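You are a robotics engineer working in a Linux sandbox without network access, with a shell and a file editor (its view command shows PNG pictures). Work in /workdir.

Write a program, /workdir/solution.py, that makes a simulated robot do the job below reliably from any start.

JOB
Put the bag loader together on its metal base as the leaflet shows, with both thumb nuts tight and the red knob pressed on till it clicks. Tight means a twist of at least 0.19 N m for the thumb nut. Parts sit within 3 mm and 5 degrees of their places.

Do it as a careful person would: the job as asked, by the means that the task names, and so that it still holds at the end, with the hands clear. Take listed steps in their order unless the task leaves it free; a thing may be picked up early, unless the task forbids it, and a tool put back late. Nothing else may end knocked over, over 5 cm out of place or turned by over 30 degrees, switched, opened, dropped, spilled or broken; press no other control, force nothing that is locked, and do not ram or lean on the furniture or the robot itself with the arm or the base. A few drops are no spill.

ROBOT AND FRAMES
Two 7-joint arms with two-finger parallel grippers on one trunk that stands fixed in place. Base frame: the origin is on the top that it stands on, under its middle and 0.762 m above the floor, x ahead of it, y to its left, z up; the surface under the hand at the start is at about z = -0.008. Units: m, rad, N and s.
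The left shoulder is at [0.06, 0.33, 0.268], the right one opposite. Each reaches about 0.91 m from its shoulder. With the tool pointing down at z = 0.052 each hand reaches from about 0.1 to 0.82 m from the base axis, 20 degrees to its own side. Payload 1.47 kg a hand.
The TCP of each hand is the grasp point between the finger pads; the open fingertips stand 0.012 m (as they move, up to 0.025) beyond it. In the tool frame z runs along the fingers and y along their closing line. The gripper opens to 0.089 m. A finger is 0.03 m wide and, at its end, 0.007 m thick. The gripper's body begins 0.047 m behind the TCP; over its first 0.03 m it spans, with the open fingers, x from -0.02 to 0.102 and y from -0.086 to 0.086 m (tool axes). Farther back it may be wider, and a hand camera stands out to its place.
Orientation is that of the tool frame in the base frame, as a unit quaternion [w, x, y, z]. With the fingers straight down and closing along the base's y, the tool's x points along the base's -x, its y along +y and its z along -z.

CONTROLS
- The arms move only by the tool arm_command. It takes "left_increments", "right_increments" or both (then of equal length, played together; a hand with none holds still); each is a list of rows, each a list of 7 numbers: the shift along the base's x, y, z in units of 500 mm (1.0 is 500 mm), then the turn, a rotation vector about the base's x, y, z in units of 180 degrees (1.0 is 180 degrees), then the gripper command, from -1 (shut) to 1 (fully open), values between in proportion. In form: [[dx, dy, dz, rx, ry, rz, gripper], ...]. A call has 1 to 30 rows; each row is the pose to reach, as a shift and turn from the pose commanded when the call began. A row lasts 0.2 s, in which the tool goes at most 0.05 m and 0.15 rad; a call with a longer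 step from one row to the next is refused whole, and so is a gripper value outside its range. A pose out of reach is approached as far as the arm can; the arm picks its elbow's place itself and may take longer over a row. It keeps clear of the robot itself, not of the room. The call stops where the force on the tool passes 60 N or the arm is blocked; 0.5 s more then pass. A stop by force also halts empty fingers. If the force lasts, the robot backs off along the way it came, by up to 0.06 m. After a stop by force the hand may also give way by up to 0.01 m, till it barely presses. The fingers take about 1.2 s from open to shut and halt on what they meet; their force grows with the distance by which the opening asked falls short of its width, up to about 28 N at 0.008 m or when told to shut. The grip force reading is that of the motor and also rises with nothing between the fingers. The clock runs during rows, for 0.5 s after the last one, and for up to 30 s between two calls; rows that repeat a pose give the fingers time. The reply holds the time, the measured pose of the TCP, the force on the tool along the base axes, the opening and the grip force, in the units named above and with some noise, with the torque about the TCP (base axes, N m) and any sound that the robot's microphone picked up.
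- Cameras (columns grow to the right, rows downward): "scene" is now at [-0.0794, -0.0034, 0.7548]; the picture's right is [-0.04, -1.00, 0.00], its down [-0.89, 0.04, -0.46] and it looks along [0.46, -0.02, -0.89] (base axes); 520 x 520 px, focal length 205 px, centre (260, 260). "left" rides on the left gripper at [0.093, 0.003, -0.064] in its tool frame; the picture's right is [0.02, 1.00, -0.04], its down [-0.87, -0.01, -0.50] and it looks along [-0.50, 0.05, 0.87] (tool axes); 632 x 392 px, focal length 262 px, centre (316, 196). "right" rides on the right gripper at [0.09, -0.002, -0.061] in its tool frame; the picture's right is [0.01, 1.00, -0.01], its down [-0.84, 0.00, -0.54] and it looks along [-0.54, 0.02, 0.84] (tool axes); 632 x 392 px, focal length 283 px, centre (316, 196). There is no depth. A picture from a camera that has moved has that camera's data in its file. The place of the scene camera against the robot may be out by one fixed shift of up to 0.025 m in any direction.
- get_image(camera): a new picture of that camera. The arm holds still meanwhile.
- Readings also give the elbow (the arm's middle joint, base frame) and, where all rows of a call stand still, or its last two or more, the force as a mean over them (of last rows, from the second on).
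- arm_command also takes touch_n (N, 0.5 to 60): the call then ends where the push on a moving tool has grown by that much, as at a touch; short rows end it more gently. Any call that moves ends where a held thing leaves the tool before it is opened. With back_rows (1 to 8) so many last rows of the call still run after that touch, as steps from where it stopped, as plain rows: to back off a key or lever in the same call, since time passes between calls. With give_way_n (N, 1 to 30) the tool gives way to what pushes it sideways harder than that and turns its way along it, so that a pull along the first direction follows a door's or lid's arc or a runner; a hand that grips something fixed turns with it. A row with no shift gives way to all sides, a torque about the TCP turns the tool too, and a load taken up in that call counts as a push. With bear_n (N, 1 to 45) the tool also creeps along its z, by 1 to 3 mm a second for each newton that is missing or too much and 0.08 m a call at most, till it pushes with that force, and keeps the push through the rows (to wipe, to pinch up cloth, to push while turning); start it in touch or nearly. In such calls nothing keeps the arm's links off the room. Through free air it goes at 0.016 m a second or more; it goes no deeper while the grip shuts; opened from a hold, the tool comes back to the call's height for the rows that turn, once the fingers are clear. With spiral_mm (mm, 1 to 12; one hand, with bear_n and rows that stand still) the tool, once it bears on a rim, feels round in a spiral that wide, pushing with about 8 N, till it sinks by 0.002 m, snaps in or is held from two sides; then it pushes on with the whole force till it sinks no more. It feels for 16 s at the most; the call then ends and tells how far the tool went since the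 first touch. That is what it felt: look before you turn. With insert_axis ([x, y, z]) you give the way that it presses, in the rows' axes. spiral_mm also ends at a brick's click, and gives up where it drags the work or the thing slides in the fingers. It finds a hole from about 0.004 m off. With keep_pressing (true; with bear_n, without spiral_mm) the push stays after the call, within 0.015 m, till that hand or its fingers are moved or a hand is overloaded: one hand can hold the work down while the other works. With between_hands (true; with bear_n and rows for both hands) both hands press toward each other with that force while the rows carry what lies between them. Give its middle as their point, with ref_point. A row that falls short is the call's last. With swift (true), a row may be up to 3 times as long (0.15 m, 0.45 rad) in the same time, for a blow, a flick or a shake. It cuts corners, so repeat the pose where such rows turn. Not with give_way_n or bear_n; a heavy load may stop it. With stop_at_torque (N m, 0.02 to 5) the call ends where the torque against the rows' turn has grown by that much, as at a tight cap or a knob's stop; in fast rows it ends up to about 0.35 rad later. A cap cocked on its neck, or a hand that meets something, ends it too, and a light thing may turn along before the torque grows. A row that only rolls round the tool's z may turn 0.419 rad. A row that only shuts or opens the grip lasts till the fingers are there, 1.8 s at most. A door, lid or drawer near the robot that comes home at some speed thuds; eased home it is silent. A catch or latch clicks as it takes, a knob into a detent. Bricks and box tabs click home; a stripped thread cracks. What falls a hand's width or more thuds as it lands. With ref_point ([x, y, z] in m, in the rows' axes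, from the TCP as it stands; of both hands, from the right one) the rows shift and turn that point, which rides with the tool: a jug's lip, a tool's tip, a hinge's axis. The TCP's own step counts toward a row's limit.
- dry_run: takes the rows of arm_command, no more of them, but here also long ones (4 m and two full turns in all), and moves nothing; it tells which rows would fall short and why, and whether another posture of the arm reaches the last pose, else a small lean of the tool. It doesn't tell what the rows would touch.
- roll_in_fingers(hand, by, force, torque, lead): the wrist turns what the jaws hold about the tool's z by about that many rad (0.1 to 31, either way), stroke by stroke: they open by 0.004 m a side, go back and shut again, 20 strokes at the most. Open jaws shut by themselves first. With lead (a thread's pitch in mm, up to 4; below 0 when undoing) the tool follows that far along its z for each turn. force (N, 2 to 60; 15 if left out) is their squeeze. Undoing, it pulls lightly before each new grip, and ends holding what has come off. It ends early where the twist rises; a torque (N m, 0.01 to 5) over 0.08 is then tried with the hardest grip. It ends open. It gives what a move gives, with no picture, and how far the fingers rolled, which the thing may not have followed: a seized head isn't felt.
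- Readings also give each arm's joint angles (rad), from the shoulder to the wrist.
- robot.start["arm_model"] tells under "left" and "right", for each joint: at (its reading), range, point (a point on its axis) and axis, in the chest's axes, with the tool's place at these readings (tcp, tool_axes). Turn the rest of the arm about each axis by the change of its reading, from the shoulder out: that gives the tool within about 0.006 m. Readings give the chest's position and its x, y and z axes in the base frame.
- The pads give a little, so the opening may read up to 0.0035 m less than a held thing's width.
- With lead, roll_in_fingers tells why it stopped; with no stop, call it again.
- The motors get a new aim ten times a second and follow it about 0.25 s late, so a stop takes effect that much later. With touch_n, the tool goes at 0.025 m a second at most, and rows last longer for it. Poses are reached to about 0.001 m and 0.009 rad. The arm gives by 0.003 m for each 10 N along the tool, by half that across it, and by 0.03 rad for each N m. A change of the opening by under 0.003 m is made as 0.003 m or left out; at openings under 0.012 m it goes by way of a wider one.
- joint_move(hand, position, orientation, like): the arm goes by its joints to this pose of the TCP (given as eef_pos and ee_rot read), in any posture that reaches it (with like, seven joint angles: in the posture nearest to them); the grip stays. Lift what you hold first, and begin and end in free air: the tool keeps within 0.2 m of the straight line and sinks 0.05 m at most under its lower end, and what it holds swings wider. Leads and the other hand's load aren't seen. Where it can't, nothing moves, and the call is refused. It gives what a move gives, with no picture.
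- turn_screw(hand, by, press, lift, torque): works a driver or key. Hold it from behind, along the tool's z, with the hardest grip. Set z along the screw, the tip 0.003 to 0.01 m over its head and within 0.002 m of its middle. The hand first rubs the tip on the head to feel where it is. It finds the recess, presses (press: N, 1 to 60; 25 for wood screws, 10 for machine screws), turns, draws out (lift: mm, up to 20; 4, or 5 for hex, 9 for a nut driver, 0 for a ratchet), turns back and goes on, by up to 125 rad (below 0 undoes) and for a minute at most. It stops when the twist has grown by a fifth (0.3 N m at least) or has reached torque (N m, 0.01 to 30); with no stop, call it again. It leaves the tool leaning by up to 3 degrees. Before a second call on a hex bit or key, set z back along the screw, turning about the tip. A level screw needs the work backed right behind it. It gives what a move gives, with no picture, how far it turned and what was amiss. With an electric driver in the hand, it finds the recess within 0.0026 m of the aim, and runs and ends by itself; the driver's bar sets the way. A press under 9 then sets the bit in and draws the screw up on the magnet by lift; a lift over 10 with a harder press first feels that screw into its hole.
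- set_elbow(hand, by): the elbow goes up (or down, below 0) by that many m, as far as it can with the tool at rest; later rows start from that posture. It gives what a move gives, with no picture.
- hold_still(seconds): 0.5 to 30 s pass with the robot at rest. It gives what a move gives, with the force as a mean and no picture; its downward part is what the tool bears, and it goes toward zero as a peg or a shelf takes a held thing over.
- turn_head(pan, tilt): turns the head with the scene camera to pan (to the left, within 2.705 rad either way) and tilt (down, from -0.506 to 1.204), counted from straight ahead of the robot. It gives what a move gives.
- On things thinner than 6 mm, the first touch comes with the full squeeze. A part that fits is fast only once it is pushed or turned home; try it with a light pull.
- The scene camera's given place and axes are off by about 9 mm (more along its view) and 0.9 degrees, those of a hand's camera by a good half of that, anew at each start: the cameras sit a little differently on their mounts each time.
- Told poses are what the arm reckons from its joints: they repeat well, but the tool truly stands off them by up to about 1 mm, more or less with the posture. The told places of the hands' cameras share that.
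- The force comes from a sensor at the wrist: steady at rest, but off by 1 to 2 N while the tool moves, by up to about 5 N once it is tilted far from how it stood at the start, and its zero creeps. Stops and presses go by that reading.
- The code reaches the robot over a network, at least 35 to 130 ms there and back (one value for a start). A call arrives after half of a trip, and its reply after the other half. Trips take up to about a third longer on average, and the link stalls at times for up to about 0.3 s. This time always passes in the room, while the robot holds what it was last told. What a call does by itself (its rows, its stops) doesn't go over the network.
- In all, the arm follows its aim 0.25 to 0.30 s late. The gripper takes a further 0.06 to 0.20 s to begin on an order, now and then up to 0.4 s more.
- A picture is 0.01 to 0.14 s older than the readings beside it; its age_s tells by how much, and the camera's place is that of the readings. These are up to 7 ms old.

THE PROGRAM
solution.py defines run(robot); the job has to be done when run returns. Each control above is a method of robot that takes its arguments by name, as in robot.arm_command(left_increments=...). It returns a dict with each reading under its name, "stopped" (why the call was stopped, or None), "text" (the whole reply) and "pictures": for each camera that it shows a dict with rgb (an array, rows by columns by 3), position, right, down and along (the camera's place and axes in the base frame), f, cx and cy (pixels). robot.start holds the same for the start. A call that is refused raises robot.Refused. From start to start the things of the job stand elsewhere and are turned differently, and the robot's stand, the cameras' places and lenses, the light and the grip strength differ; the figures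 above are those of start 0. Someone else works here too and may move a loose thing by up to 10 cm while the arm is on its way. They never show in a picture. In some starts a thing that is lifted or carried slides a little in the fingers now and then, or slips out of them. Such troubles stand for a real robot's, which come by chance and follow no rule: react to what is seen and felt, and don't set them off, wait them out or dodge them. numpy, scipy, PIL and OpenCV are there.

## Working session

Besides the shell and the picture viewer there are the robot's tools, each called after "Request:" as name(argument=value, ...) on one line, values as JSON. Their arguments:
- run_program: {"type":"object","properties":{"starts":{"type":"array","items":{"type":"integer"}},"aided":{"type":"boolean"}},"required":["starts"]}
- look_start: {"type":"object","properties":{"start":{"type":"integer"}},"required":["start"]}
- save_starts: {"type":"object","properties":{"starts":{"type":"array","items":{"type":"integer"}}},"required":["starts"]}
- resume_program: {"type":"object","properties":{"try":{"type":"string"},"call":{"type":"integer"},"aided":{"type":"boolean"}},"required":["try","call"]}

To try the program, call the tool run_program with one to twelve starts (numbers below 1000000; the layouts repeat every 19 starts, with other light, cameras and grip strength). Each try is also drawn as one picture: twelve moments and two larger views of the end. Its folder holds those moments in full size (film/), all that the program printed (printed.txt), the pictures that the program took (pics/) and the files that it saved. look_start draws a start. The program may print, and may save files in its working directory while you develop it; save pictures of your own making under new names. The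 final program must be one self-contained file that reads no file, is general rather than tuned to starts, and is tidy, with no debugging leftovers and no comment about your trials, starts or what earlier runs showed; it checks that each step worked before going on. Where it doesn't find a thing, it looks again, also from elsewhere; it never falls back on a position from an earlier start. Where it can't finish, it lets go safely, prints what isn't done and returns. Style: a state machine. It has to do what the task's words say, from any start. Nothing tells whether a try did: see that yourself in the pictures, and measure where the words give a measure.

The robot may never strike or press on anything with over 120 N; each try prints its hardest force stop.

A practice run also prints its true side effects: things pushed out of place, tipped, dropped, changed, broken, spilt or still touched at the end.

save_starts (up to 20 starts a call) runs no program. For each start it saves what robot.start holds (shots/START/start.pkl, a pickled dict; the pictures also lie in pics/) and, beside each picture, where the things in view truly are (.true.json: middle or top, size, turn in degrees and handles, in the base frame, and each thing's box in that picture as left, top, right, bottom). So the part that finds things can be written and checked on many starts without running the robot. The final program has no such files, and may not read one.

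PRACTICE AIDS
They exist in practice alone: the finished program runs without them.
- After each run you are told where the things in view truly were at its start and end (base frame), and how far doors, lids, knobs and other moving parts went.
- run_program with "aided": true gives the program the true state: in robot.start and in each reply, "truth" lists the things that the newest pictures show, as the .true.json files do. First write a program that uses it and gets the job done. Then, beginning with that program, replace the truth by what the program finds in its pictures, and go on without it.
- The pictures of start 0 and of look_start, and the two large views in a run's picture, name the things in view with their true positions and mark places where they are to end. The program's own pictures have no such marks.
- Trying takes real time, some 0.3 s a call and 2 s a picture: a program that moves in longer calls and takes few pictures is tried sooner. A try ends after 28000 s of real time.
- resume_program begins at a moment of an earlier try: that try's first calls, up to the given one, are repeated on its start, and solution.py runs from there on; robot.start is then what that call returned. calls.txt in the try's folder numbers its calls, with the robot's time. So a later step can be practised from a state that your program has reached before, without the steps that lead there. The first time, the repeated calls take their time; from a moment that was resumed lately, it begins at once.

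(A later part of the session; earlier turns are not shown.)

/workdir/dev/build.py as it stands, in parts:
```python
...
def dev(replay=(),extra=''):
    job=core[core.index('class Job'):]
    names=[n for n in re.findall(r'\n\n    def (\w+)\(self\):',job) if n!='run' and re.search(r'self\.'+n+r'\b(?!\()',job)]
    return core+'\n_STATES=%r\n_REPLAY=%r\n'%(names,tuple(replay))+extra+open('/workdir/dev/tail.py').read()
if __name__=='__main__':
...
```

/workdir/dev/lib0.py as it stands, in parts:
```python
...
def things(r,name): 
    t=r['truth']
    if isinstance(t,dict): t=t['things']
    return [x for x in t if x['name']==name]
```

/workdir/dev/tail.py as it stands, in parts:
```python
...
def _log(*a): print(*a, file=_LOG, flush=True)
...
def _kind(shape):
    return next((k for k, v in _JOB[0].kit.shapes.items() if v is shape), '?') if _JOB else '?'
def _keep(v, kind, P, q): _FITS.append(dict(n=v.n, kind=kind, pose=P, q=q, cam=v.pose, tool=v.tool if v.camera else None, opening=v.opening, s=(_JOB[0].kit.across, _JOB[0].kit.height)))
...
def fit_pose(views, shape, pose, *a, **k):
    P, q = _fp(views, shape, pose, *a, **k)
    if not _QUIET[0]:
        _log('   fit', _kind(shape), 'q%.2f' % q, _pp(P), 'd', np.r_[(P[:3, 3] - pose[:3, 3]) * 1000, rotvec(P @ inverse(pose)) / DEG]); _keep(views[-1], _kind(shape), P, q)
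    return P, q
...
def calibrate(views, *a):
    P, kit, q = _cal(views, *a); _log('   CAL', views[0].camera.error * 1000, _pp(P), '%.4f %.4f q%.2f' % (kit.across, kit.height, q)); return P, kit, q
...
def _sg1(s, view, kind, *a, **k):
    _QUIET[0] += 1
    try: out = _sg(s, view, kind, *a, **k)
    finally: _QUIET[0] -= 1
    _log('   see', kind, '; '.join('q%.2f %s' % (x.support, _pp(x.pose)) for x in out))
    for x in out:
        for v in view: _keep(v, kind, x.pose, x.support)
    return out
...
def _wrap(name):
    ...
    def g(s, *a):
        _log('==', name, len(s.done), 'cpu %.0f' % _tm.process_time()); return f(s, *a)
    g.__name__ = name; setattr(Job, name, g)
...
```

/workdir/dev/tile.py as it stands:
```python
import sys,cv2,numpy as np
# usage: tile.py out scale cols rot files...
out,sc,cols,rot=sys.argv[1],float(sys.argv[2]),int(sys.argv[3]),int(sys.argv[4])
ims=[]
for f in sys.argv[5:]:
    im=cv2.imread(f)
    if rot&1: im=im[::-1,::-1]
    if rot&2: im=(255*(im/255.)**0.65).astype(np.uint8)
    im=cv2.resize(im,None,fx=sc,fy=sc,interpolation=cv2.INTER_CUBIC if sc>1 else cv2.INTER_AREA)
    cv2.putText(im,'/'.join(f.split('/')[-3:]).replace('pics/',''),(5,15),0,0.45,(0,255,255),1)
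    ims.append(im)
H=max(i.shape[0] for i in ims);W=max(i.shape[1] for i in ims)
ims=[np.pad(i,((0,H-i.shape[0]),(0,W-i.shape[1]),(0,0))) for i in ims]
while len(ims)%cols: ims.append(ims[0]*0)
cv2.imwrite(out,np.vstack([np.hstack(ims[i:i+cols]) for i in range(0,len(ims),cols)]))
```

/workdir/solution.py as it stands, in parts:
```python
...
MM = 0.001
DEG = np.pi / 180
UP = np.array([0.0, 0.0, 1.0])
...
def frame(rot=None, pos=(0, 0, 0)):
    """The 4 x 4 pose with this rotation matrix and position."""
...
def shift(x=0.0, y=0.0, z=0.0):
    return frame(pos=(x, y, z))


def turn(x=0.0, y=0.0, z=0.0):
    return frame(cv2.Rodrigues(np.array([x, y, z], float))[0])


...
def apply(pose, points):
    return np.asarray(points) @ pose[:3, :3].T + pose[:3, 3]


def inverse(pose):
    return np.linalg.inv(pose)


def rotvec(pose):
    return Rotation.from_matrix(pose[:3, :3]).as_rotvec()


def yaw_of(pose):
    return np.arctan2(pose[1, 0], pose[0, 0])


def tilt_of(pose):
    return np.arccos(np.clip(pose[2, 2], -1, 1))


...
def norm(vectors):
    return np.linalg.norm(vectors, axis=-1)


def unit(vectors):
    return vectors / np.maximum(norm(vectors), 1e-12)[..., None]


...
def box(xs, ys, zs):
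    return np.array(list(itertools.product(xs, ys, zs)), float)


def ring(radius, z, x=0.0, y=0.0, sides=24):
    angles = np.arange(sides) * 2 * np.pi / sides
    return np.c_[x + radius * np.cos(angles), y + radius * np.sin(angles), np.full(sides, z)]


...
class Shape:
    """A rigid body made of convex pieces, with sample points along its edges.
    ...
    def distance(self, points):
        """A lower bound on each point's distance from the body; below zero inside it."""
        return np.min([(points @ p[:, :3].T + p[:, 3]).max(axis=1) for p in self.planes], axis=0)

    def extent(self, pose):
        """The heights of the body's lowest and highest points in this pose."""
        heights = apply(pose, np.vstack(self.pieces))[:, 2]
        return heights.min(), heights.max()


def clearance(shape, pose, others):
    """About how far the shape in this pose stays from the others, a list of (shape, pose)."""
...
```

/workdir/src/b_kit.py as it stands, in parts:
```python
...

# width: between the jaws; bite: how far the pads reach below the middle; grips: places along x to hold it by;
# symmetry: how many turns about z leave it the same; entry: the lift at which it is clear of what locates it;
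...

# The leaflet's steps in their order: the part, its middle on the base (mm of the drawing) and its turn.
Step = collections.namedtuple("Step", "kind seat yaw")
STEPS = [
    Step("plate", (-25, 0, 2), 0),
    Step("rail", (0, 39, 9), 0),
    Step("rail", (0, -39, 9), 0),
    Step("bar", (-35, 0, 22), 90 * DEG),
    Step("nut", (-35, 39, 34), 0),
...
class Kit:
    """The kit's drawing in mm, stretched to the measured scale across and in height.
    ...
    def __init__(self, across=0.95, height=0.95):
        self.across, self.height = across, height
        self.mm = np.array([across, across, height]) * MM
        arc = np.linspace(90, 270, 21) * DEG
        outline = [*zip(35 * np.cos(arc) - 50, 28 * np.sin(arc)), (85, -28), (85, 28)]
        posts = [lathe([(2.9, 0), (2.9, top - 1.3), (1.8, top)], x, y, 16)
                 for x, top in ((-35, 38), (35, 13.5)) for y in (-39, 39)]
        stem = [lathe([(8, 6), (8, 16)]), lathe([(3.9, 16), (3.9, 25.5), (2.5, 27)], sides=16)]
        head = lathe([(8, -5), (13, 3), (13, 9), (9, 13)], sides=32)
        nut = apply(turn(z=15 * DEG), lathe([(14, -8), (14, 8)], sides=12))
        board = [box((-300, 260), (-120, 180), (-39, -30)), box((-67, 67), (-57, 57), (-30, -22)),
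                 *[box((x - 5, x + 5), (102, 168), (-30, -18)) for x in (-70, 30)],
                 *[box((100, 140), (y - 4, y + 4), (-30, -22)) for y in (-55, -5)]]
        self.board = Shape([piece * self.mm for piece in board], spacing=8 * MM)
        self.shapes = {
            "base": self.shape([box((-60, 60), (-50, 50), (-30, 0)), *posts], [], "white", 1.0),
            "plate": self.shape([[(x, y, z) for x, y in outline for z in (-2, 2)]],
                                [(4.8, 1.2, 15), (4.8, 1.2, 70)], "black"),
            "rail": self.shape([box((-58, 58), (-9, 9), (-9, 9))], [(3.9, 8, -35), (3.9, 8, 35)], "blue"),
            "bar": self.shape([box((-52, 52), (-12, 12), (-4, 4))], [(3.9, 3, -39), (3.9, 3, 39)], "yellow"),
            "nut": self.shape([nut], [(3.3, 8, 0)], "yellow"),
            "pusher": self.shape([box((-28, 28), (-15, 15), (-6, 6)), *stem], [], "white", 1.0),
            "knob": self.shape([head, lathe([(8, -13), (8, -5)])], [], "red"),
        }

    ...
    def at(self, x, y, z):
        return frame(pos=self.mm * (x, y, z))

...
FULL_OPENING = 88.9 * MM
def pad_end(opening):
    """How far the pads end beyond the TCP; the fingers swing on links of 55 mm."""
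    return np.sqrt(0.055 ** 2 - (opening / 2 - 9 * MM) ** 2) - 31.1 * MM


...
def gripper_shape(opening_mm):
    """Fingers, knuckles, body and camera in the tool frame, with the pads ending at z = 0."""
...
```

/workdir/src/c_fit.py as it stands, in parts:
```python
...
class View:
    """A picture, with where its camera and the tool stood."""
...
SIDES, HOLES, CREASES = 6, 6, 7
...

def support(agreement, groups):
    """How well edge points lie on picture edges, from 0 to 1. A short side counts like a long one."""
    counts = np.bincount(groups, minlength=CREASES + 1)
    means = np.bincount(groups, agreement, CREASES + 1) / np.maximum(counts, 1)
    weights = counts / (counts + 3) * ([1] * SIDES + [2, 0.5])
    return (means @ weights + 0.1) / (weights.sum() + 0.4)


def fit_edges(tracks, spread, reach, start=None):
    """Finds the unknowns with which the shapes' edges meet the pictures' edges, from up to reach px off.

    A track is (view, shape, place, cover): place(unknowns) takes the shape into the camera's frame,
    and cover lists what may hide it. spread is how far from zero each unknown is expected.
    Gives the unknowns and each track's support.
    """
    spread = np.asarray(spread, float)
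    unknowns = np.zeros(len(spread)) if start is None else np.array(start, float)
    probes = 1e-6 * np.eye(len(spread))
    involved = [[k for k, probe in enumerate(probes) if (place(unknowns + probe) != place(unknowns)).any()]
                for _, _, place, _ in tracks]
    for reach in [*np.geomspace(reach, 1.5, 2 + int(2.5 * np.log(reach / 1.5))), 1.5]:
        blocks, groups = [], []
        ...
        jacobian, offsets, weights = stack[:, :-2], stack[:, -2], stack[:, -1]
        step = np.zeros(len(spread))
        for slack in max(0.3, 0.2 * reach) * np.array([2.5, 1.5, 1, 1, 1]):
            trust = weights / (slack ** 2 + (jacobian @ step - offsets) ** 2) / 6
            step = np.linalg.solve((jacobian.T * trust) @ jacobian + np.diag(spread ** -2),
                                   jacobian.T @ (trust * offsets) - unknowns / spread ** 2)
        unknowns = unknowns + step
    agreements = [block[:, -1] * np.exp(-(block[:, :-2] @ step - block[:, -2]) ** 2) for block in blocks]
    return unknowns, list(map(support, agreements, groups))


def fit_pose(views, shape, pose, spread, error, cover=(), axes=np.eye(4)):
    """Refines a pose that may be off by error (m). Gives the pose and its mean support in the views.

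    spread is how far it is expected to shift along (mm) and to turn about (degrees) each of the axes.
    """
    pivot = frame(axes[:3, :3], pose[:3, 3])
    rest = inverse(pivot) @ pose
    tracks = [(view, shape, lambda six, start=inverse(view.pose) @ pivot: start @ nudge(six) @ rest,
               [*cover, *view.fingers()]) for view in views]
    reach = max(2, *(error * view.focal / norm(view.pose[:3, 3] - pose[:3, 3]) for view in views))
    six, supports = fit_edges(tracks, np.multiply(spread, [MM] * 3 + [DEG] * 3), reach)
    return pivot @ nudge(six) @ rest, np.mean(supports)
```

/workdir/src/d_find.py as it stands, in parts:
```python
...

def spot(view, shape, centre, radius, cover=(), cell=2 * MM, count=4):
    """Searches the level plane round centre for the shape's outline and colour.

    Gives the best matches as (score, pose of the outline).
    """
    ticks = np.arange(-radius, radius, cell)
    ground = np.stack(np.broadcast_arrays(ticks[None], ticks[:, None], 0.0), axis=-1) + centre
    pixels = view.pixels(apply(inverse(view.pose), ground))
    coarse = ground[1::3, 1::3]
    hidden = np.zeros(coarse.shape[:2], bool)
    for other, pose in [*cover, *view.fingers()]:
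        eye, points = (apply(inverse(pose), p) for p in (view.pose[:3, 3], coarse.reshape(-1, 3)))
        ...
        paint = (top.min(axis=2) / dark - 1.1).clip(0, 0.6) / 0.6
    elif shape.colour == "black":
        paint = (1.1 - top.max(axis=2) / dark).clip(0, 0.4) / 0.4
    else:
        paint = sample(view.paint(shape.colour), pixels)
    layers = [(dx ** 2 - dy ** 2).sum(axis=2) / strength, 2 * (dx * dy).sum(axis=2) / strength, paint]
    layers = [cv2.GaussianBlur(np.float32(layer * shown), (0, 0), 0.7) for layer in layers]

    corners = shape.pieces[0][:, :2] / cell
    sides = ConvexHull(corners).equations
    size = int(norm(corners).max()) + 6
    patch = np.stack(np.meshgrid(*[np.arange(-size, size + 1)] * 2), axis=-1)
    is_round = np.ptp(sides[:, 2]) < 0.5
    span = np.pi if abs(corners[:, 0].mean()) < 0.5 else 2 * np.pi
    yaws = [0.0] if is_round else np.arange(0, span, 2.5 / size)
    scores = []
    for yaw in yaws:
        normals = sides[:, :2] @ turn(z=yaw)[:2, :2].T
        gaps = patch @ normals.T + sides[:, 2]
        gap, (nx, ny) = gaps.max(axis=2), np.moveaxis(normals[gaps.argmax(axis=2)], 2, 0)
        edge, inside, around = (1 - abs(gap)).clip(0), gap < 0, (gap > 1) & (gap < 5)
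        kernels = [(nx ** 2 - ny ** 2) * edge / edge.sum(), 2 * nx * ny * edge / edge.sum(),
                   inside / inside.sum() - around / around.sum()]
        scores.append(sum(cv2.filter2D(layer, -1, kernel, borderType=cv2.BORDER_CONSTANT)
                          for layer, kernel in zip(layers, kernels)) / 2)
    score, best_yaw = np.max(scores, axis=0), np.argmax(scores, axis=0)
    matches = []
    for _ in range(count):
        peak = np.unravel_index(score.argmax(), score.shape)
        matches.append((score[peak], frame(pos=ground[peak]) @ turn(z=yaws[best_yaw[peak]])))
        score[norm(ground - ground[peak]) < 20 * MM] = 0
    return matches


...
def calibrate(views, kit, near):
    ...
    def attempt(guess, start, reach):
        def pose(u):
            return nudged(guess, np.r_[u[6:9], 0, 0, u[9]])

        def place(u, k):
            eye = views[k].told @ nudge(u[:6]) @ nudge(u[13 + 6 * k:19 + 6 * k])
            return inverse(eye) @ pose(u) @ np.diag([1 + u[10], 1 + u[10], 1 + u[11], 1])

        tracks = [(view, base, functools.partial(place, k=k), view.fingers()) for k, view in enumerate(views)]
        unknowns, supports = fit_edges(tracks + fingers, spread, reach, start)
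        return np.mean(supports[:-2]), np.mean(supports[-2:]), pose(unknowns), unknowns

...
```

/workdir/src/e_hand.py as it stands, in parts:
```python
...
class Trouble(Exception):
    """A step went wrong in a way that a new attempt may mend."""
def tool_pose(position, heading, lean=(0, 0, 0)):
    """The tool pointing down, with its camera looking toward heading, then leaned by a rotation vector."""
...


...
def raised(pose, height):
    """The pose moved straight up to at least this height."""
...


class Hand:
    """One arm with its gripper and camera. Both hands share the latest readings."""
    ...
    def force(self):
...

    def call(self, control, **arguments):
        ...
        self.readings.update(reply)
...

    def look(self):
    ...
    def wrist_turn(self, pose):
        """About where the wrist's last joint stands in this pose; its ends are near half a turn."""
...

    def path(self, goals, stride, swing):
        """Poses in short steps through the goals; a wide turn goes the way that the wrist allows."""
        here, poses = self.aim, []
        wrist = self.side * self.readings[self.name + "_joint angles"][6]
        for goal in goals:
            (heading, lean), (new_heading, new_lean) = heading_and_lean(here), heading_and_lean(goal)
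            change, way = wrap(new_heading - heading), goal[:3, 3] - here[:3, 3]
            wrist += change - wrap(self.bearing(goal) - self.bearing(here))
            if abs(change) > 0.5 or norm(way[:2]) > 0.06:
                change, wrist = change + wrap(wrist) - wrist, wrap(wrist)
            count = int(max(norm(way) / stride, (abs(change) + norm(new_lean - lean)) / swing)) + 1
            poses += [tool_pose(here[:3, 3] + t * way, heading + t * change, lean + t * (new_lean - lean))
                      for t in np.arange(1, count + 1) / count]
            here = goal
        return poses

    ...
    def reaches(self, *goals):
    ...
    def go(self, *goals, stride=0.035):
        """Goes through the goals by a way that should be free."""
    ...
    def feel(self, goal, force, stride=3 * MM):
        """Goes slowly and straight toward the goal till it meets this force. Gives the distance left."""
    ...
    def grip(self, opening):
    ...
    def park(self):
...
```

```bash
cd /workdir && sed -n '/CAL/p;/see /p' runs/007_start9/log.txt | head -14| cut -c1-200;  sed -n '/find_part 0/,$p' runs/007_start9/log.txt | cut -c1-200 | grep -v '^  File\|^    '; python3 dev/tile.py view/a.jpg 0.8 2 1 $(ls runs/007_start9/pics/*.png | tail -3) runs/007_start9/film/11*
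```

```text
   CAL [ 1.28 -2.    0.38  1.65  0.8  -7.38] [323.5 -27.3  34.6] yaw -90.0 tilt 0.0 1.0048 1.0899 q0.77
   see plate 
   see rail q0.82 [346.  272.   11.6] yaw 32.5 tilt 0.1; q0.81 [211.4 142.2   6.2] yaw 94.5 tilt 5.1
   see bar q0.67 [ 293.5 -147.8   15.1] yaw 0.2 tilt 0.1
   see nut 
   see pusher q0.67 [ 419.  -160.4  -11.4] yaw 58.1 tilt 4.9
   see knob 
   CAL [-3.23 -5.25 -0.59  8.44 -0.12 -2.9 ] [323.7 -28.1  34.1] yaw -90.3 tilt 0.0 1.0042 1.0993 q0.80
   see plate q0.56 [460.2  -2.1  16.6] yaw 99.7 tilt 0.0
   see rail q0.86 [210.3 150.8   2.2] yaw 95.8 tilt 3.3; q0.80 [218.9 142.7  10.9] yaw 97.2 tilt 0.1
   see bar q0.72 [ 294.2 -147.9   14.4] yaw -0.5 tilt 0.1
   see nut q0.83 [ 463.5 -217.8    9.9] yaw 0.1 tilt 16.5; q0.67 [ 331.7 -236.5    0. ] yaw -3.3 tilt 0.0; q0.55 [ 246.3 -148.6    0. ] yaw 1.3 tilt 0.0
   see pusher q0.68 [ 422.3 -138.7   -2.2] yaw 57.2 tilt 0.0
   see knob q0.69 [ 488.9 -273.7   15.4] yaw 0.1 tilt 0.0
== find_part 0 cpu 13
37 dry r ok
== approach 0 cpu 13
38 t90  r n10 d[  44.1  152.9 -143.5]  p [457.4  13.5 110.3] F [0.1, 0.0, -0.1] w88.7 g0 q7 1.3 
39 img right
40 t92  r n9 d[0. 0. 0.]  p [457.1  14.  110.1] F [0.0, -0.1, -0.3] w88.7 g0 q7 2.2 
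41 img right
   see plate q0.71 [457.5  -3.4  16.8] yaw 98.2 tilt 0.1
42 dry r ok
43 t95  r n2 d[0. 0. 0.]  p [457.1  13.9 110. ] F [0.1, -0.2, -0.4] w68.0 g0 q7 2.2 
44 t97  r n6 d[ -2.3  -1.2 -49.8]  p [454.9  12.4  60.8] F [0.0, -0.1, -0.2] w68.0 g0 q7 2.3 
45 img right
   fit plate q0.73 [457.5  -3.4  16.9] yaw 98.3 tilt 0.3 d [ 0.03 -0.05  0.15 -0.13  0.03  0.04]
46 t100  r n10 d[  0.   -0.  -24.9] {'touch_n': 8} p [455.1  12.8  36. ] F [0.2, 0.0, -0.3] w68.0 g0 q7 2.3 
47 t101  r n2 d[0. 0. 0.]  p [455.3  12.7  36.3] F [0.1, -0.2, 0.1] w55.9 g28 q7 2.3 
== carry 0 cpu 14
48 t106  r n23 d[-102.9  -24.8  110.4]  p [352.2 -12.7 145.6] F [0.3, 0.0, -0.5] w55.9 g28 q7 -0.1 
49 t108  r n6 d[-28.6  -6.9   0. ]  p [323.3 -19.4 145.8] F [0.3, 0.2, -0.6] w55.9 g27 q7 -0.8 
50 img right
   fit plate q0.78 [323.8  -3.3 126.7] yaw -90.0 tilt 0.3 d [0.07 0.05 0.34 0.16 0.03 0.05]
51 t111  r n10 d[ -0.1   0.  -83.5]  p [322.9 -19.4  62.7] F [0.0, 0.2, -0.6] w55.9 g27 q7 -0.6 
52 img right
   fit plate q0.79 [323.3  -3.   43.7] yaw -90.0 tilt 0.4 d [-0.01  0.09  0.   -0.09 -0.05 -0.03]
   fit base q0.65 [323.8 -28.2  34.6] yaw -90.2 tilt 0.0 d [ 0.08 -0.1   0.48 -0.    0.02  0.13]
53 t112  r n2 d[ 0.1 -0.2  0.4]  p [323.  -19.3  62.9] F [0.1, 0.2, -0.6] w55.9 g27 q7 -0.6 
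54 t114  r n6 d[ 0.   0.  -9.3] {'touch_n': 6} p [323.6 -19.2  57.8] F [-0.4, -0.5, 1.0] w55.9 g28 q7 -0.6 stopped in row 6 (right hand): the force on the tool changed by as much as was asked; the com
== release 0 cpu 15
55 t116  r n2 d[0. 0. 0.]  p [323.6 -19.2  57.7] F [0.1, -0.1, -0.1] w65.6 g0 q7 -0.6 
56 t117  r n5 d[ 0.   0.  68.5]  p [323.6 -18.7 126.8] F [0.1, 0.0, -0.2] w65.6 g0 q7 -0.7 
57 t119  r n2 d[0. 0. 0.]  p [323.5 -18.8 125.5] F [0.3, 0.1, -0.2] w88.4 g0 q7 -0.7 
58 img right
   fit plate q0.72 [323.8  -2.2  36.2] yaw -90.1 tilt 0.2 d [-0.09  0.79 -0.05 -0.09  0.22  0.24]
== find_part 1 cpu 15
59 t123  r n16 d[ -43.8 -450.6  133.7]  p [ 279.7 -469.9  259.5] F [0.2, -0.1, -0.3] w88.4 g0 q7 -1.0 
60 dry l ok
== approach 1 cpu 15
61 t126  l n11 d[  66.  -198.  -150.6]  p [345.7 271.3 109.1] F [0.0, 0.0, 0.1] w88.7 g0 q7 0.5 
62 img left
63 t128  l n9 d[0. 0. 0.]  p [346.2 272.2 109. ] F [0.0, -0.2, 0.0] w88.7 g0 q7 1.5 
64 img left
   see rail q0.70 [346.3 271.3  11.8] yaw 32.7 tilt 0.1
65 dry l ok
66 t131  l n2 d[0. 0. 0.]  p [346.2 271.9 108.9] F [0.0, -0.1, 0.1] w30.4 g0 q7 1.5 
67 t133  l n6 d[  0.4  -0.7 -49.8]  p [346.2 271.2  59.1] F [-0.2, -0.3, -0.1] w30.4 g0 q7 1.5 
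68 img left
   fit rail q0.72 [346.3 271.2  12.2] yaw 32.7 tilt 0.3 d [ 0.04 -0.09  0.36  0.03  0.12  0.02]
69 t136  l n10 d[  0.1  -0.1 -24.6] {'touch_n': 8} p [346.2 270.9  34.8] F [0.0, 0.3, -0.1] w30.4 g0 q7 1.5 
70 t137  l n2 d[0. 0. 0.]  p [346.1 270.8  34.7] F [-0.1, -0.1, -0.1] w18.0 g28 q7 1.5 
== carry 1 cpu 15
71 t140  l n21 d[  16.1 -298.   111.7]  p [352.  169.  146.1] F [-0.3, 0.0, -0.2] w0.0 g20 q7 1.0 heard: thud | stopped in row 10 (left hand): the held thing left the tool; the commanded pose is now t
Traceback (most recent call last):
<run_path>.Trouble: the left hand did not get through: stopped in row 10 (left hand): the held thing left the tool; the commanded pose is now the measured one
```

View /workdir/view/a.jpg

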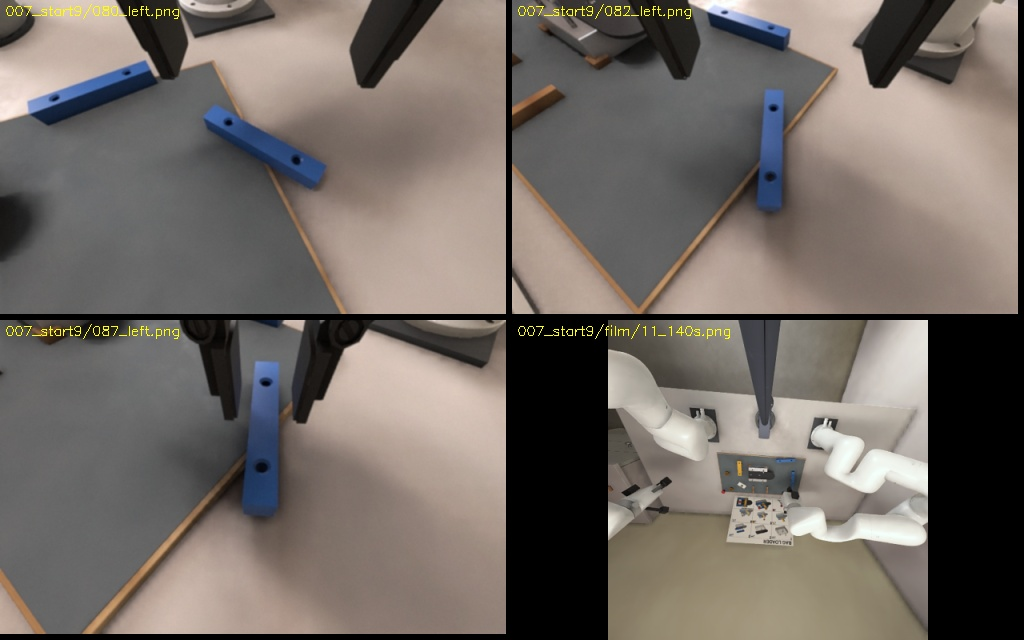

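```bash
cd /workdir && python3 - <<'EOF'
s=open('src/b_kit.py').read()
a=s.index("# width: between"); b=s.index("# The leaflet's steps")
s=s[:a]+'''# bite: how far the pads reach below the middle; grips: places along x to hold it by;
# symmetry: how many turns about z leave it the same; entry: the lift at which it is clear of what locates it;
# rests: heights over the board at which it may lie; falls: turns about x and y by which it may lie toppled.
# Lengths are mm of the drawing, angles degrees.
Kind = collections.namedtuple("Kind", "name bite grips symmetry entry rests falls")
KINDS = {
    "plate": Kind("nose plate", 1.6, (16, 8, 28), 1, 3, (12, 0, -9), []),
    "rail": Kind("guide rail", 1.5, (0, 15, -15, 30, -30), 2, 38, (0, -9), [(90, 0)]),
    "bar": Kind("bridge bar", 4, (0, 8, -8, 25, -25), 2, 20, (8, 0, -9), [(90, 0)]),
    "nut": Kind("thumb nut", 3, (0,), 12, 12, (0, -9), [(90, 0)]),
    "pusher": Kind("pusher block", 3, (0, 7, -7), 2, 14, (0, -9), [(90, 0), (0, 90), (149, 0), (0, 141)]),
    "knob": Kind("red knob", 2, (0,), 12, 11, (0, -9), [(73, 0), (90, 0), (180, 0)]),
}

'''+s[b:]
s=s.replace("""        self.board = Shape([piece * self.mm for piece in board], spacing=8 * MM)
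""","""        table = box((-900, 900), (-900, 900), (-80, -39))
        behind = [(x, y, z) for x in (-330, 290) for y, z in ((192, -39), (360, 230), (420, 230), (420, -39))]
        self.board = Shape([piece * self.mm for piece in (*board, table)], spacing=30 * MM)
        self.leaflet_zone = Shape([behind * self.mm], spacing=50 * MM)
""")
open('src/b_kit.py','w').write(s)

s=open('src/c_fit.py').read()
a=s.index("def support"); b=s.index("def fit_edges")
s=s[:a]+'''def support(evidence):
    """How well the tracks' edge points lie on picture edges, from 0 to 1. A short side counts like a long one."""
    total, weight = 0.2, 1.0
    for agreement, groups in evidence:
        shares = ([1] * SIDES + [2, 0.5]) / (np.bincount(groups, minlength=CREASES + 1) + 3)
        total, weight = total + agreement @ shares[groups], weight + shares[groups].sum()
    return total / weight


'''+s[b:]
s=s.replace("Gives the unknowns and each track's support.","Gives the unknowns and each track's evidence: how well each edge point agrees, and its group.")
s=s.replace("return unknowns, list(map(support, agreements, groups))","return unknowns, list(zip(agreements, groups))")
s=s.replace("six, supports = fit_edges","six, evidence = fit_edges").replace("np.mean(supports)","support(evidence)")
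open('src/c_fit.py','w').write(s)

s=open('src/d_find.py').read()
s=s.replace("unknowns, supports = fit_edges","unknowns, evidence = fit_edges").replace("np.mean(supports[:-2]), np.mean(supports[-2:])","support(evidence[:-2]), support(evidence[-2:])")
s=s.replace("def spot(view, shape, centre, radius, cover=(), cell=2 * MM, count=4):","def spot(view, shape, centre, radius, cover=(), cell=2 * MM, count=4, stance=np.eye(4)):")
s=s.replace("corners = shape.pieces[0][:, :2] / cell","corners = apply(stance, np.vstack(shape.pieces))[:, :2] / cell")
s=s.replace("span = np.pi if abs(corners[:, 0].mean()) < 0.5 else 2 * np.pi","span = np.pi if (-corners @ sides[:, :2].T + sides[:, 2]).max() < 0.5 else 2 * np.pi")
s=s.replace("turn(z=yaws[best_yaw[peak]])))","turn(z=yaws[best_yaw[peak]]) @ stance))")
s=s.replace("Gives the best matches as (score, pose of the outline).","Gives the best matches as (score, pose).")
s=s.replace("score[norm(ground - ground[peak]) < 20 * MM] = 0","score[shape.distance(apply(inverse(matches[-1][1]), ground.reshape(-1, 3))).reshape(score.shape) < 7 * MM] = 0")
open('src/d_find.py','w').write(s)
EOF
git -C /workdir status >/dev/null 2>&1 || (cd /workdir && git init -q . 2>/dev/null && printf 'runs/\nshots/\nview/\nstart0/\n*.pkl\n' > .gitignore && echo git ok)
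mv src/f_job.py dev/f_job_proto.py
cat > src/f_scene.py <<'EOF'


# ---------------------------------------------------------------- what stands where

# close: the hand that has measured the pose from nearby, or None.
Sighting = collections.namedtuple("Sighting", "kind pose support close", defaults=[None])

# How far a fit may shift (mm) and turn (degrees) a thing that lies level, lies anyhow, is held, or stood still.
LEVEL = (10, 10, 0.3, 0.1, 0.1, 15)
ANYHOW = (10, 10, 8, 12, 12, 15)
HELD = (3, 0.3, 1.5, 0.3, 3, 0.3)
STILL = (0.7, 0.7, 0.3, 0.06, 0.06, 0.3)
FAINT_FIT, GOOD_FIT, SURE_FIT = 0.4, 0.5, 0.7


class Scene:
    """The things of the job as one hand reckons them; the two arms differ by up to a millimetre."""

    def __init__(self):
        self.kit = Kit()
        self.board = np.eye(4)
        self.base_on_board = np.eye(4)
        self.loose = []
        self.done = []

    @property
    def base(self):
        return self.board @ self.base_on_board

    def height(self, over_board):
        return (self.board @ self.kit.at(0, 0, over_board - 30))[2, 3]

    def assembly(self):
        parts = [(self.kit.shapes[step.kind], self.base @ self.kit.seat(step)) for step in self.done]
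        return [(self.kit.shapes["base"], self.base), *parts]

    def ground(self):
        return [(self.kit.board, self.board)]

    def leaflet(self):
        return [(self.kit.leaflet_zone, self.board)]

    def parts(self, but=None):
        return [(self.kit.shapes[seen.kind], seen.pose) for seen in self.loose
                if seen is not but and seen.support > GOOD_FIT]

    def distinct(self, sightings):
        """The sightings, best first, without those that overlap a better one."""
        kept, shapes = [], self.kit.shapes
        for seen in sorted(sightings, key=lambda seen: -seen.support):
            if clearance(shapes[seen.kind], seen.pose, [(shapes[old.kind], old.pose) for old in kept]) > -1.5 * MM \
                    and all(norm(seen.pose[:2, 3] - old.pose[:2, 3]) > 12 * MM for old in kept):
                kept.append(seen)
        return kept

    def sightings(self, views, kind, centre, radius, thorough):
        """The loose parts of this kind round centre; if thorough, also toppled ones and those on other things."""
        shape, assembly = self.kit.shapes[kind], self.assembly()
        eye, found = views[-1].pose[:3, 3], []

        def fit(guess, spread, error, doubt):
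            pose, quality = fit_pose(views, shape, guess, spread, error, assembly)
            sunk = clearance(shape, pose, [*assembly, *self.ground()]) < -2.5 * MM
            return Sighting(kind, pose, quality - doubt - 0.25 * sunk)

        def best(fits):
            return max(fits, key=lambda seen: seen.support)

        for fall in [(0, 0), *KINDS[kind].falls * thorough]:
            stance, doubt = turn(*np.multiply(fall, DEG)), 0.04 * any(fall)
            levels = [self.height(rest) - shape.extent(stance)[0] for rest in KINDS[kind].rests]
            matches = spot(views[-1], shape, np.r_[centre[:2], levels[0]], radius, assembly + self.leaflet(),
                           count=3, stance=stance)
            for score, match in matches:
                known = [seen for seen in found if seen.support > SURE_FIT]
                if score < 0.2 or any(norm(seen.pose[:2, 3] - match[:2, 3]) < 20 * MM for seen in known):
                    continue
                ray = (eye - match[:3, 3]) / (eye[2] - levels[0])
                seen = best(fit(shift(*ray * (level - levels[0])) @ match, LEVEL, 15 * MM, doubt) for level in levels)
                if len(views) > 1:
                    seen = best([seen, fit(seen.pose, ANYHOW, 8 * MM, doubt + 0.07)])
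                if thorough and seen.support < SURE_FIT:
                    seen = best([seen, *(fit(shift(*ray * rise * MM) @ match, ANYHOW, 15 * MM, doubt + 0.1)
                                         for rise in (5, 20, 35, 50))])
                found.append(seen)
        return self.distinct(seen for seen in found if seen.support > FAINT_FIT)

    def update(self, views, centre, radius, wanted):
        """Adds what the views show of the parts that are still to be fitted."""
        for kind in dict.fromkeys(step.kind for step in STEPS[len(self.done):]):
            self.loose += self.sightings(views, kind, centre, radius, kind == wanted)
        self.loose = self.distinct(self.loose)
EOF
cat > src/g_job.py <<'EOF'


# ---------------------------------------------------------------- choosing a hold

# tool: the TCP's pose in the part's frame; width: the part's, between the jaws; opening: the jaws', on the way in.
Hold = collections.namedtuple("Hold", "cost tool width opening")


def holds(kit, seen):
    """All ways to take the part as it lies, whether or not there is room for them."""
    kind, shape = KINDS[seen.kind], kit.shapes[seen.kind]
    up = seen.pose[2, :3]
    upright = up[2] > np.cos(32 * DEG)
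    if kind.symmetry <= 2:
        closings = np.vstack([np.eye(3), -np.eye(3)])
    elif abs(up[2]) > np.cos(32 * DEG):
        closings = ring(1, 0, sides=kind.symmetry)
    else:
        closings = unit(np.cross([UP, -UP], up))
    room = shape.extent(seen.pose)[1] - seen.pose[2, 3] + kind.bite * MM
    for closing in closings:
        width = np.ptp(shape.pieces[0] @ closing)
        if width > 70 * MM or abs(closing @ up) > 0.72:
            continue
        inward = -UP if upright else unit(closing * (closing @ up) - up)
        axes = np.c_[np.cross(closing, inward), closing, inward]
        for along, lean, rise, slack in itertools.product(kind.grips, (0, 18, -18, 35, -35), (0, 3, 6), (12, 7)):
            if rise and room - rise * MM < 3.5 * MM:
                continue
            tool = (frame(axes, kit.mm * (along, 0, 0) + rise * MM * up) @ turn(y=lean * DEG)
                    @ shift(z=kind.bite * kit.mm[2] - pad_end(width)))
            skew = np.pi - tilt_of(tool)
            cost = abs(along) / 12 + rise / 3 + (12 - slack) / 4 + 4 * skew + 4 * (skew > 5 * DEG)
            yield Hold(cost, tool, width, width + slack * MM)


def gripper_at(tool, opening, width=None):
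    """The gripper as (shape, pose), with its fingers as deep as they come in closing on that width."""
    return gripper_shape(round(opening / MM)), tool @ shift(z=pad_end(opening if width is None else width))


# ---------------------------------------------------------------- the job

class Job:
    """The state machine. Each state is a method that gives the next one."""

    def __init__(self, robot):
        self.robot = robot
        readings = dict(robot.start)
        self.hands = [Hand(robot, name, readings) for name in ("left", "right")]
        self.hand = self.hands[0]
        self.scene = Scene()
        self.boards = {}
        self.part = self.hold = self.held = self.seat = None
        self.views = []
        self.tries = collections.Counter()

    def run(self):
        state = self.find_base
        while state:
            try:
                state = state()
            except Trouble as trouble:
                print(trouble)
                self.tries["trouble"] += 1
                state = self.recover if self.tries["trouble"] < 6 else None

    # ------------------------------------------------------------ helpers

    @property
    def step(self):
        return STEPS[len(self.scene.done)]

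    @property
    def kind(self):
        return KINDS[self.step.kind]

    @property
    def shape(self):
        return self.scene.kit.shapes[self.step.kind]

    def use(self, hand):
        for other in self.hands:
            if other is not hand:
                other.park()
        self.hand = hand
        self.scene.board = self.boards.get(hand, self.scene.board)

    def route(self, hand, start, goal, held=None):
        """Up, across and down: high enough for gripper and load to clear the work and the leaflet."""
        def bodies(tool):
            return [gripper_at(tool, FULL_OPENING, 20 * MM)] + ([] if held is None else [(self.shape, tool @ held)])

        top = max(shape.extent(pose)[1] for shape, pose in self.scene.assembly()) + 12 * MM
        hang = max(tool[2, 3] - shape.extent(pose)[0] for tool in (start, goal) for shape, pose in bodies(tool))
        for extra in (0, 0.04, 0.08, 0.14):
            way = [raised(start, top + hang + extra), raised(goal, top + hang + extra)]
            if all(clearance(*body, self.scene.leaflet()) > 5 * MM
                   for tool in hand.path(way, 0.1, 0.4) if tool[2, 3] > top + hang + extra - MM
                   for body in bodies(tool)):
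                break
        return [*way, goal]

    def travel(self, goal):
        way = self.route(self.hand, self.hand.aim, goal, self.held)
        self.hand.go(*way, stride=0.035 if self.held is None else 0.025)

    def seats(self, hand, held):
        """The part's seat on the base in each turn that is as good, the handiest first."""
        count = self.kind.symmetry
        seats = [self.scene.kit.seat(self.step) @ turn(z=2 * np.pi * k / count) for k in range(count)]
        return sorted(seats, key=lambda seat: hand.strain(self.scene.base @ seat @ inverse(held)))

    def measure_load(self, error):
        view = self.hand.look()
        pose, quality = fit_pose([view], self.shape, view.tool @ self.held, HELD, error, self.scene.assembly(),
                                 view.tool)
        self.held = inverse(view.tool) @ pose
        return view, quality

    # ------------------------------------------------------------ states

    def find_base(self):
        for hand in self.hands:
            hand.park()
        scene = self.scene
        view = View(self.robot.get_image(camera="scene")["pictures"]["scene"])
        near = spot(view, scene.kit.shapes["base"], np.array([0.35, 0, 0.03]), 0.45, cell=4 * MM)[0][1][:3, 3]
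        for hand in self.hands:
            self.use(hand)
            views = []
            for heading, height in ((180, 0.2), (260, 0.09), (180, 0.09), (100, 0.09), (10, 0.09)):
                hand.go(tool_pose(near + height * UP, hand.side * heading * DEG) @ shift(x=-0.01))
                views.append(hand.look())
            base, scene.kit, quality = calibrate(views, scene.kit, near)
            hand.grip(0)
            top = tool_pose(apply(base, (17 * MM, 0, pad_end(0) + 1.4 * MM)), hand.side * 100 * DEG)
            hand.go(shift(z=0.06) @ top, shift(z=0.012) @ top, stride=0.01)
            rise = hand.feel(shift(z=-6 * MM) @ top, 3, 1.5 * MM) - 6 * MM + hand.force[2] * 0.3 * MM
            print("TOUCH %.2f base %.1f" % (rise / MM, (base[2, 3] + rise) / MM))
            hand.camera.error[:3] += rise * views[-1].told[2, :3]
            scene.board = self.boards[hand] = shift(z=rise) @ base
            near = scene.board[:3, 3]
            hand.go(shift(z=0.09) @ top)
            self.survey()
        return self.choose

    def survey(self):
        stations = list(itertools.product(((130, 80, -90), (150, 0, 0), (60, 20, 90), (220, 40, -140)), self.hands))
        (aside, back, heading), hand = stations[self.tries["survey"] % len(stations)]
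        self.tries["survey"] += 1
        if self.tries["survey"] > 16:
            return None
        self.use(hand)
        hand.command = 1.0
        board = self.scene.board
        over = apply(board, np.array([-20 - hand.side * aside, back, 220]) * MM)
        goal = tool_pose(over, yaw_of(board) + (90 + hand.side * (90 - heading)) * DEG)
        if hand.reaches(*self.route(hand, hand.aim, goal)):
            self.travel(goal)
            wanted = self.step.kind if self.tries["survey"] > 2 or self.tries["trouble"] else None
            self.scene.update([hand.look()], apply(goal, (-0.08, 0, 0)), 0.33, wanted)
        return self.choose

    def choose(self):
        scene = self.scene
        candidates = [seen for seen in scene.loose if seen.kind == self.step.kind]
        if not candidates:
            return self.survey
        part = self.part = max(candidates, key=lambda seen: (seen.close is not None, seen.support))
        others = [*scene.parts(but=part), *scene.assembly(), *scene.leaflet()]

        def cost(hand, hold):
            held, tool = inverse(hold.tool), part.pose @ hold.tool
            placing = scene.base @ self.seats(hand, held)[0] @ hold.tool
            change = 0.5 * norm(rotvec(inverse(hand.aim) @ tool)) if hand is part.close else 2 * bool(part.close)
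            return hold.cost + hand.strain(tool) + 0.5 * hand.strain(placing) + 0.3 * (hand is not self.hand) + change

        options = sorted(itertools.product(self.hands, holds(scene.kit, part)), key=lambda option: cost(*option))
        refused = []
        for margin in (5 * MM, 1 * MM):
            for hand, hold in options:
                tool = part.pose @ hold.tool
                body = gripper_at(tool, hold.opening, hold.width)
                if any(hand is other and norm(rotvec(inverse(pose) @ tool)) < 5 * DEG for other, pose in refused) \
                        or clearance(*body, scene.ground()) < 0.7 * MM or clearance(*body, others) < margin:
                    continue
                self.use(hand)
                if hand.reaches(*self.route(hand, hand.aim, tool @ shift(z=-0.075)), tool):
                    self.hold = hold
                    return self.pick if part.close is hand else self.inspect
                refused.append((hand, tool))
        scene.loose = [seen for seen in scene.loose if seen is not part]
        raise Trouble(f"no hand can get at the {self.kind.name}")

    def inspect(self):
        hand, scene, expected = self.hand, self.scene, self.part.pose[:3, 3]
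        hand.command = 1.0
        hover = self.part.pose @ self.hold.tool @ shift(z=-0.075)
        hover = self.route(hand, hand.aim, hover)[1]
        sign = 1 if hand.wrist_turn(hover) > 0 else -1
        asides = [hover @ turn(z=sign * angle * DEG) for angle in (60, -60, 30, -30)]
        asides += [hover @ shift(0, y, -0.02) for y in (0.05, -0.05, 0)]
        aside = next((pose for pose in asides if hand.reaches(*self.route(hand, hand.aim, pose)[:2], hover)), hover)
        self.views = []
        for pose in (self.route(hand, hand.aim, aside)[1], hover):
            self.travel(pose)
            self.views.append(hand.look())
        scene.loose = [seen for seen in scene.loose if norm(seen.pose[:2, 3] - expected[:2]) > 0.04]
        scene.update(self.views, expected, 0.13, self.step.kind)
        for k, seen in enumerate(scene.loose):
            if seen.kind == self.step.kind and norm(seen.pose[:2, 3] - expected[:2]) < 0.04:
                scene.loose[k] = seen._replace(close=hand)
        scene.loose = [seen for seen in scene.loose if seen.support > GOOD_FIT or not seen.close]
        return self.choose

    def pick(self):
        hand, scene, hold = self.hand, self.scene, self.hold
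        scene.loose = [seen._replace(close=None) for seen in scene.loose if seen is not self.part]
        tool = self.part.pose @ hold.tool
        hand.grip(hold.opening)
        self.travel(tool @ shift(z=-0.075))
        hand.feel(tool @ shift(z=-0.025), 8)
        view = hand.look()
        pose, quality = fit_pose([view], self.shape, self.part.pose, STILL, 2 * MM, scene.assembly())
        if quality < FAINT_FIT:
            scene.loose.append(self.part._replace(close=None))
            raise Trouble(f"the {self.kind.name} has moved")
        pose, quality = fit_pose([*self.views, view], self.shape, self.part.pose, STILL, 1 * MM, scene.assembly())
        if hand.feel(pose @ hold.tool, 8) > 3 * MM:
            scene.loose.append(self.part._replace(close=None))
            raise Trouble(f"the fingers met something on the way to the {self.kind.name}")
        hand.grip(0)
        if abs(hand.opening - hold.width) > 4 * MM:
            scene.loose.append(self.part._replace(close=None))
            raise Trouble(f"the fingers missed the {self.kind.name}")
        self.held = inverse(hold.tool)
        self.held[[0, 2], 3] = (inverse(hand.pose) @ pose)[[0, 2], 3]
        return self.carry

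    def carry(self):
        hand, scene = self.hand, self.scene
        for seat in self.seats(hand, self.held):
            way = self.route(hand, hand.aim, scene.base @ seat @ inverse(self.held), self.held)
            if hand.reaches(*way):
                self.seat = seat
                hand.go(*way[:2], stride=0.025)
                return self.insert
        raise Trouble("no way to the seat")

    def insert(self):
        hand, scene = self.hand, self.scene
        self.measure_load(5 * MM)
        hover = shift(z=self.kind.entry * scene.kit.mm[2] + 4 * MM)
        goal = scene.base @ self.seat @ inverse(self.held)
        hand.go(raised(goal, hand.aim[2, 3]))
        hand.feel(hover @ goal, 6)
        view, quality = self.measure_load(2 * MM)
        base, quality = fit_pose([view], scene.kit.shapes["base"], scene.base, STILL, 2 * MM,
                                 [*scene.assembly()[1:], (self.shape, view.tool @ self.held)])
        goal = base @ self.seat @ inverse(self.held)
        hand.go(hover @ goal)
        print(self.step.kind, "left %.1f" % (hand.feel(shift(z=-2 * MM) @ goal, 6, 2 * MM) / MM - 2), end="; ")
        self.goal = goal
        return {"nut": self.screw, "knob": self.press}.get(self.step.kind, self.release)

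    def screw(self):
        hand = self.hand
        hand.look()
        for _ in range(6):
            reply = hand.call("roll_in_fingers", hand=hand.name, by=12.0, lead=1.0, torque=0.3)
            hand.look()
            if reply["stopped"]:
                break
        return self.release

    def press(self):
        self.hand.feel(shift(z=-14 * MM) @ self.goal, 40, 1 * MM)
        return self.release

    def release(self):
        hand, scene = self.hand, self.scene
        hand.grip(hand.opening + 9 * MM)
        self.held = None
        hand.go(self.route(hand, hand.aim, hand.aim)[0], stride=0.02)
        hand.grip(FULL_OPENING)
        fit_pose([hand.look()], self.shape, scene.base @ self.seat, ANYHOW, 3 * MM, scene.assembly())
        scene.done.append(self.step)
        self.tries.clear()
        return self.choose if len(scene.done) < len(STEPS) else None

    def recover(self):
        hand = self.hand
        self.held = None
        hand.grip(hand.opening + 9 * MM)
        hand.go(self.route(hand, hand.aim, hand.aim)[0], stride=0.02)
        return self.choose


def run(robot):
    Job(robot).run()
EOF
python3 - <<'EOF'
s=open('/workdir/src/e_hand.py').read()
s=s.replace('''    def path(self''','''    def strain(self, pose):
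        """How awkward the pose is for this arm: the wrist near its stop, too near, too far, or leaning."""
        reach = norm(apply(pose, (0, 0, -0.25))[:2] - self.shoulder)
        wrist = abs(self.wrist_turn(pose))
        return ((wrist / 2.5) ** 8 + 0.1 * wrist + 3 * abs(reach - 0.36) + 40 * max(0, 0.22 - reach, reach - 0.6)
                + (np.pi - tilt_of(pose)) ** 2)

    def path(self''')
open('/workdir/src/e_hand.py','w').write(s)
s=open('/workdir/dev/tail.py').read()
s=s.replace("_JOB[0].kit","_JOB[0].scene.kit").replace("len(s.done)","len(s.scene.done)")
s=s.replace("    _log('   see', kind,","    if out: _log('   see', kind,")
open('/workdir/dev/tail.py','w').write(s)
EOF
python3 dev/build.py; grep -n "^_STATES" solution.py
```

```text
1119:_STATES=['find_base', 'survey', 'choose', 'inspect', 'pick', 'carry', 'insert', 'screw', 'press', 'release', 'recover']
```

Request:
run_program(starts=[9], aided=true)

```text
start 9: the program ran to its end; ended at 952 s after 374 calls; force stops 0; side effects: none; picture: runs/008_start9/film.png
truly, at the start (base frame, m): nose plate middle [0.458, -0.003, 0.019], turned 98.0 degrees; guide rail middle [0.347, 0.271, 0.014], turned 33.0 degrees; guide rail middle [0.218, 0.142, 0.014], turned 97.0 degrees; bridge bar middle [0.293, -0.148, 0.017], turned -90.0 degrees; pusher block middle [0.426, -0.139, 0.022], turned 147.0 degrees; thumb nut middle [0.463, -0.215, 0.013], turned -44.0 degrees; thumb nut middle [0.337, -0.233, 0.013], turned 49.0 degrees; pusher knob middle [0.488, -0.273, 0.018], turned 141.0 degrees; loader base middle [0.324, -0.028, 0.04], turned -90.0 degrees; bag loader kitting board middle [0.354, -0.008, 0.006], turned -90.0 degrees; bag loader leaflet middle [0.64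, 0.017, 0.135], turned -92.0 degrees
truly, at the end (base frame, m): nose plate middle [0.323, -0.003, 0.038], turned -90.0 degrees; guide rail middle [0.363, -0.029, 0.046], turned -90.0 degrees; guide rail middle [0.285, -0.029, 0.046], turned 90.0 degrees; bridge bar middle [0.323, 0.007, 0.06], turned -90.0 degrees; pusher block middle [0.325, -0.053, 0.058], turned 89.0 degrees; thumb nut middle [0.285, 0.007, 0.073], turned -48.0 degrees; thumb nut middle [0.363, 0.006, 0.073], turned 100.0 degrees; pusher knob middle [0.326, -0.053, 0.079], turned -103.0 degrees; loader base middle [0.324, -0.028, 0.04], turned -90.0 degrees; bag loader kitting board middle [0.354, -0.008, 0.006], turned -90.0 degrees; bag loader leaflet middle [0.64, 0.017, 0.135], turned -92.0 degrees
TOUCH 2.00 base 36.5
TOUCH 1.36 base 35.5
plate left 1.4; rail left 0.9; the left hand did not get through: stopped in row 5 (left hand): the held thing left the tool; the commanded pose is now the measured one
rail left 0.7; bar left 3.2; nut left 5.9; nut left 5.6; the right hand did not get through: stopped in row 4 (right hand): the held thing left the tool; the commanded pose is now the measured one
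pusher left 1.2; knob left -0.1; the right hand did not get through: out of reach
```

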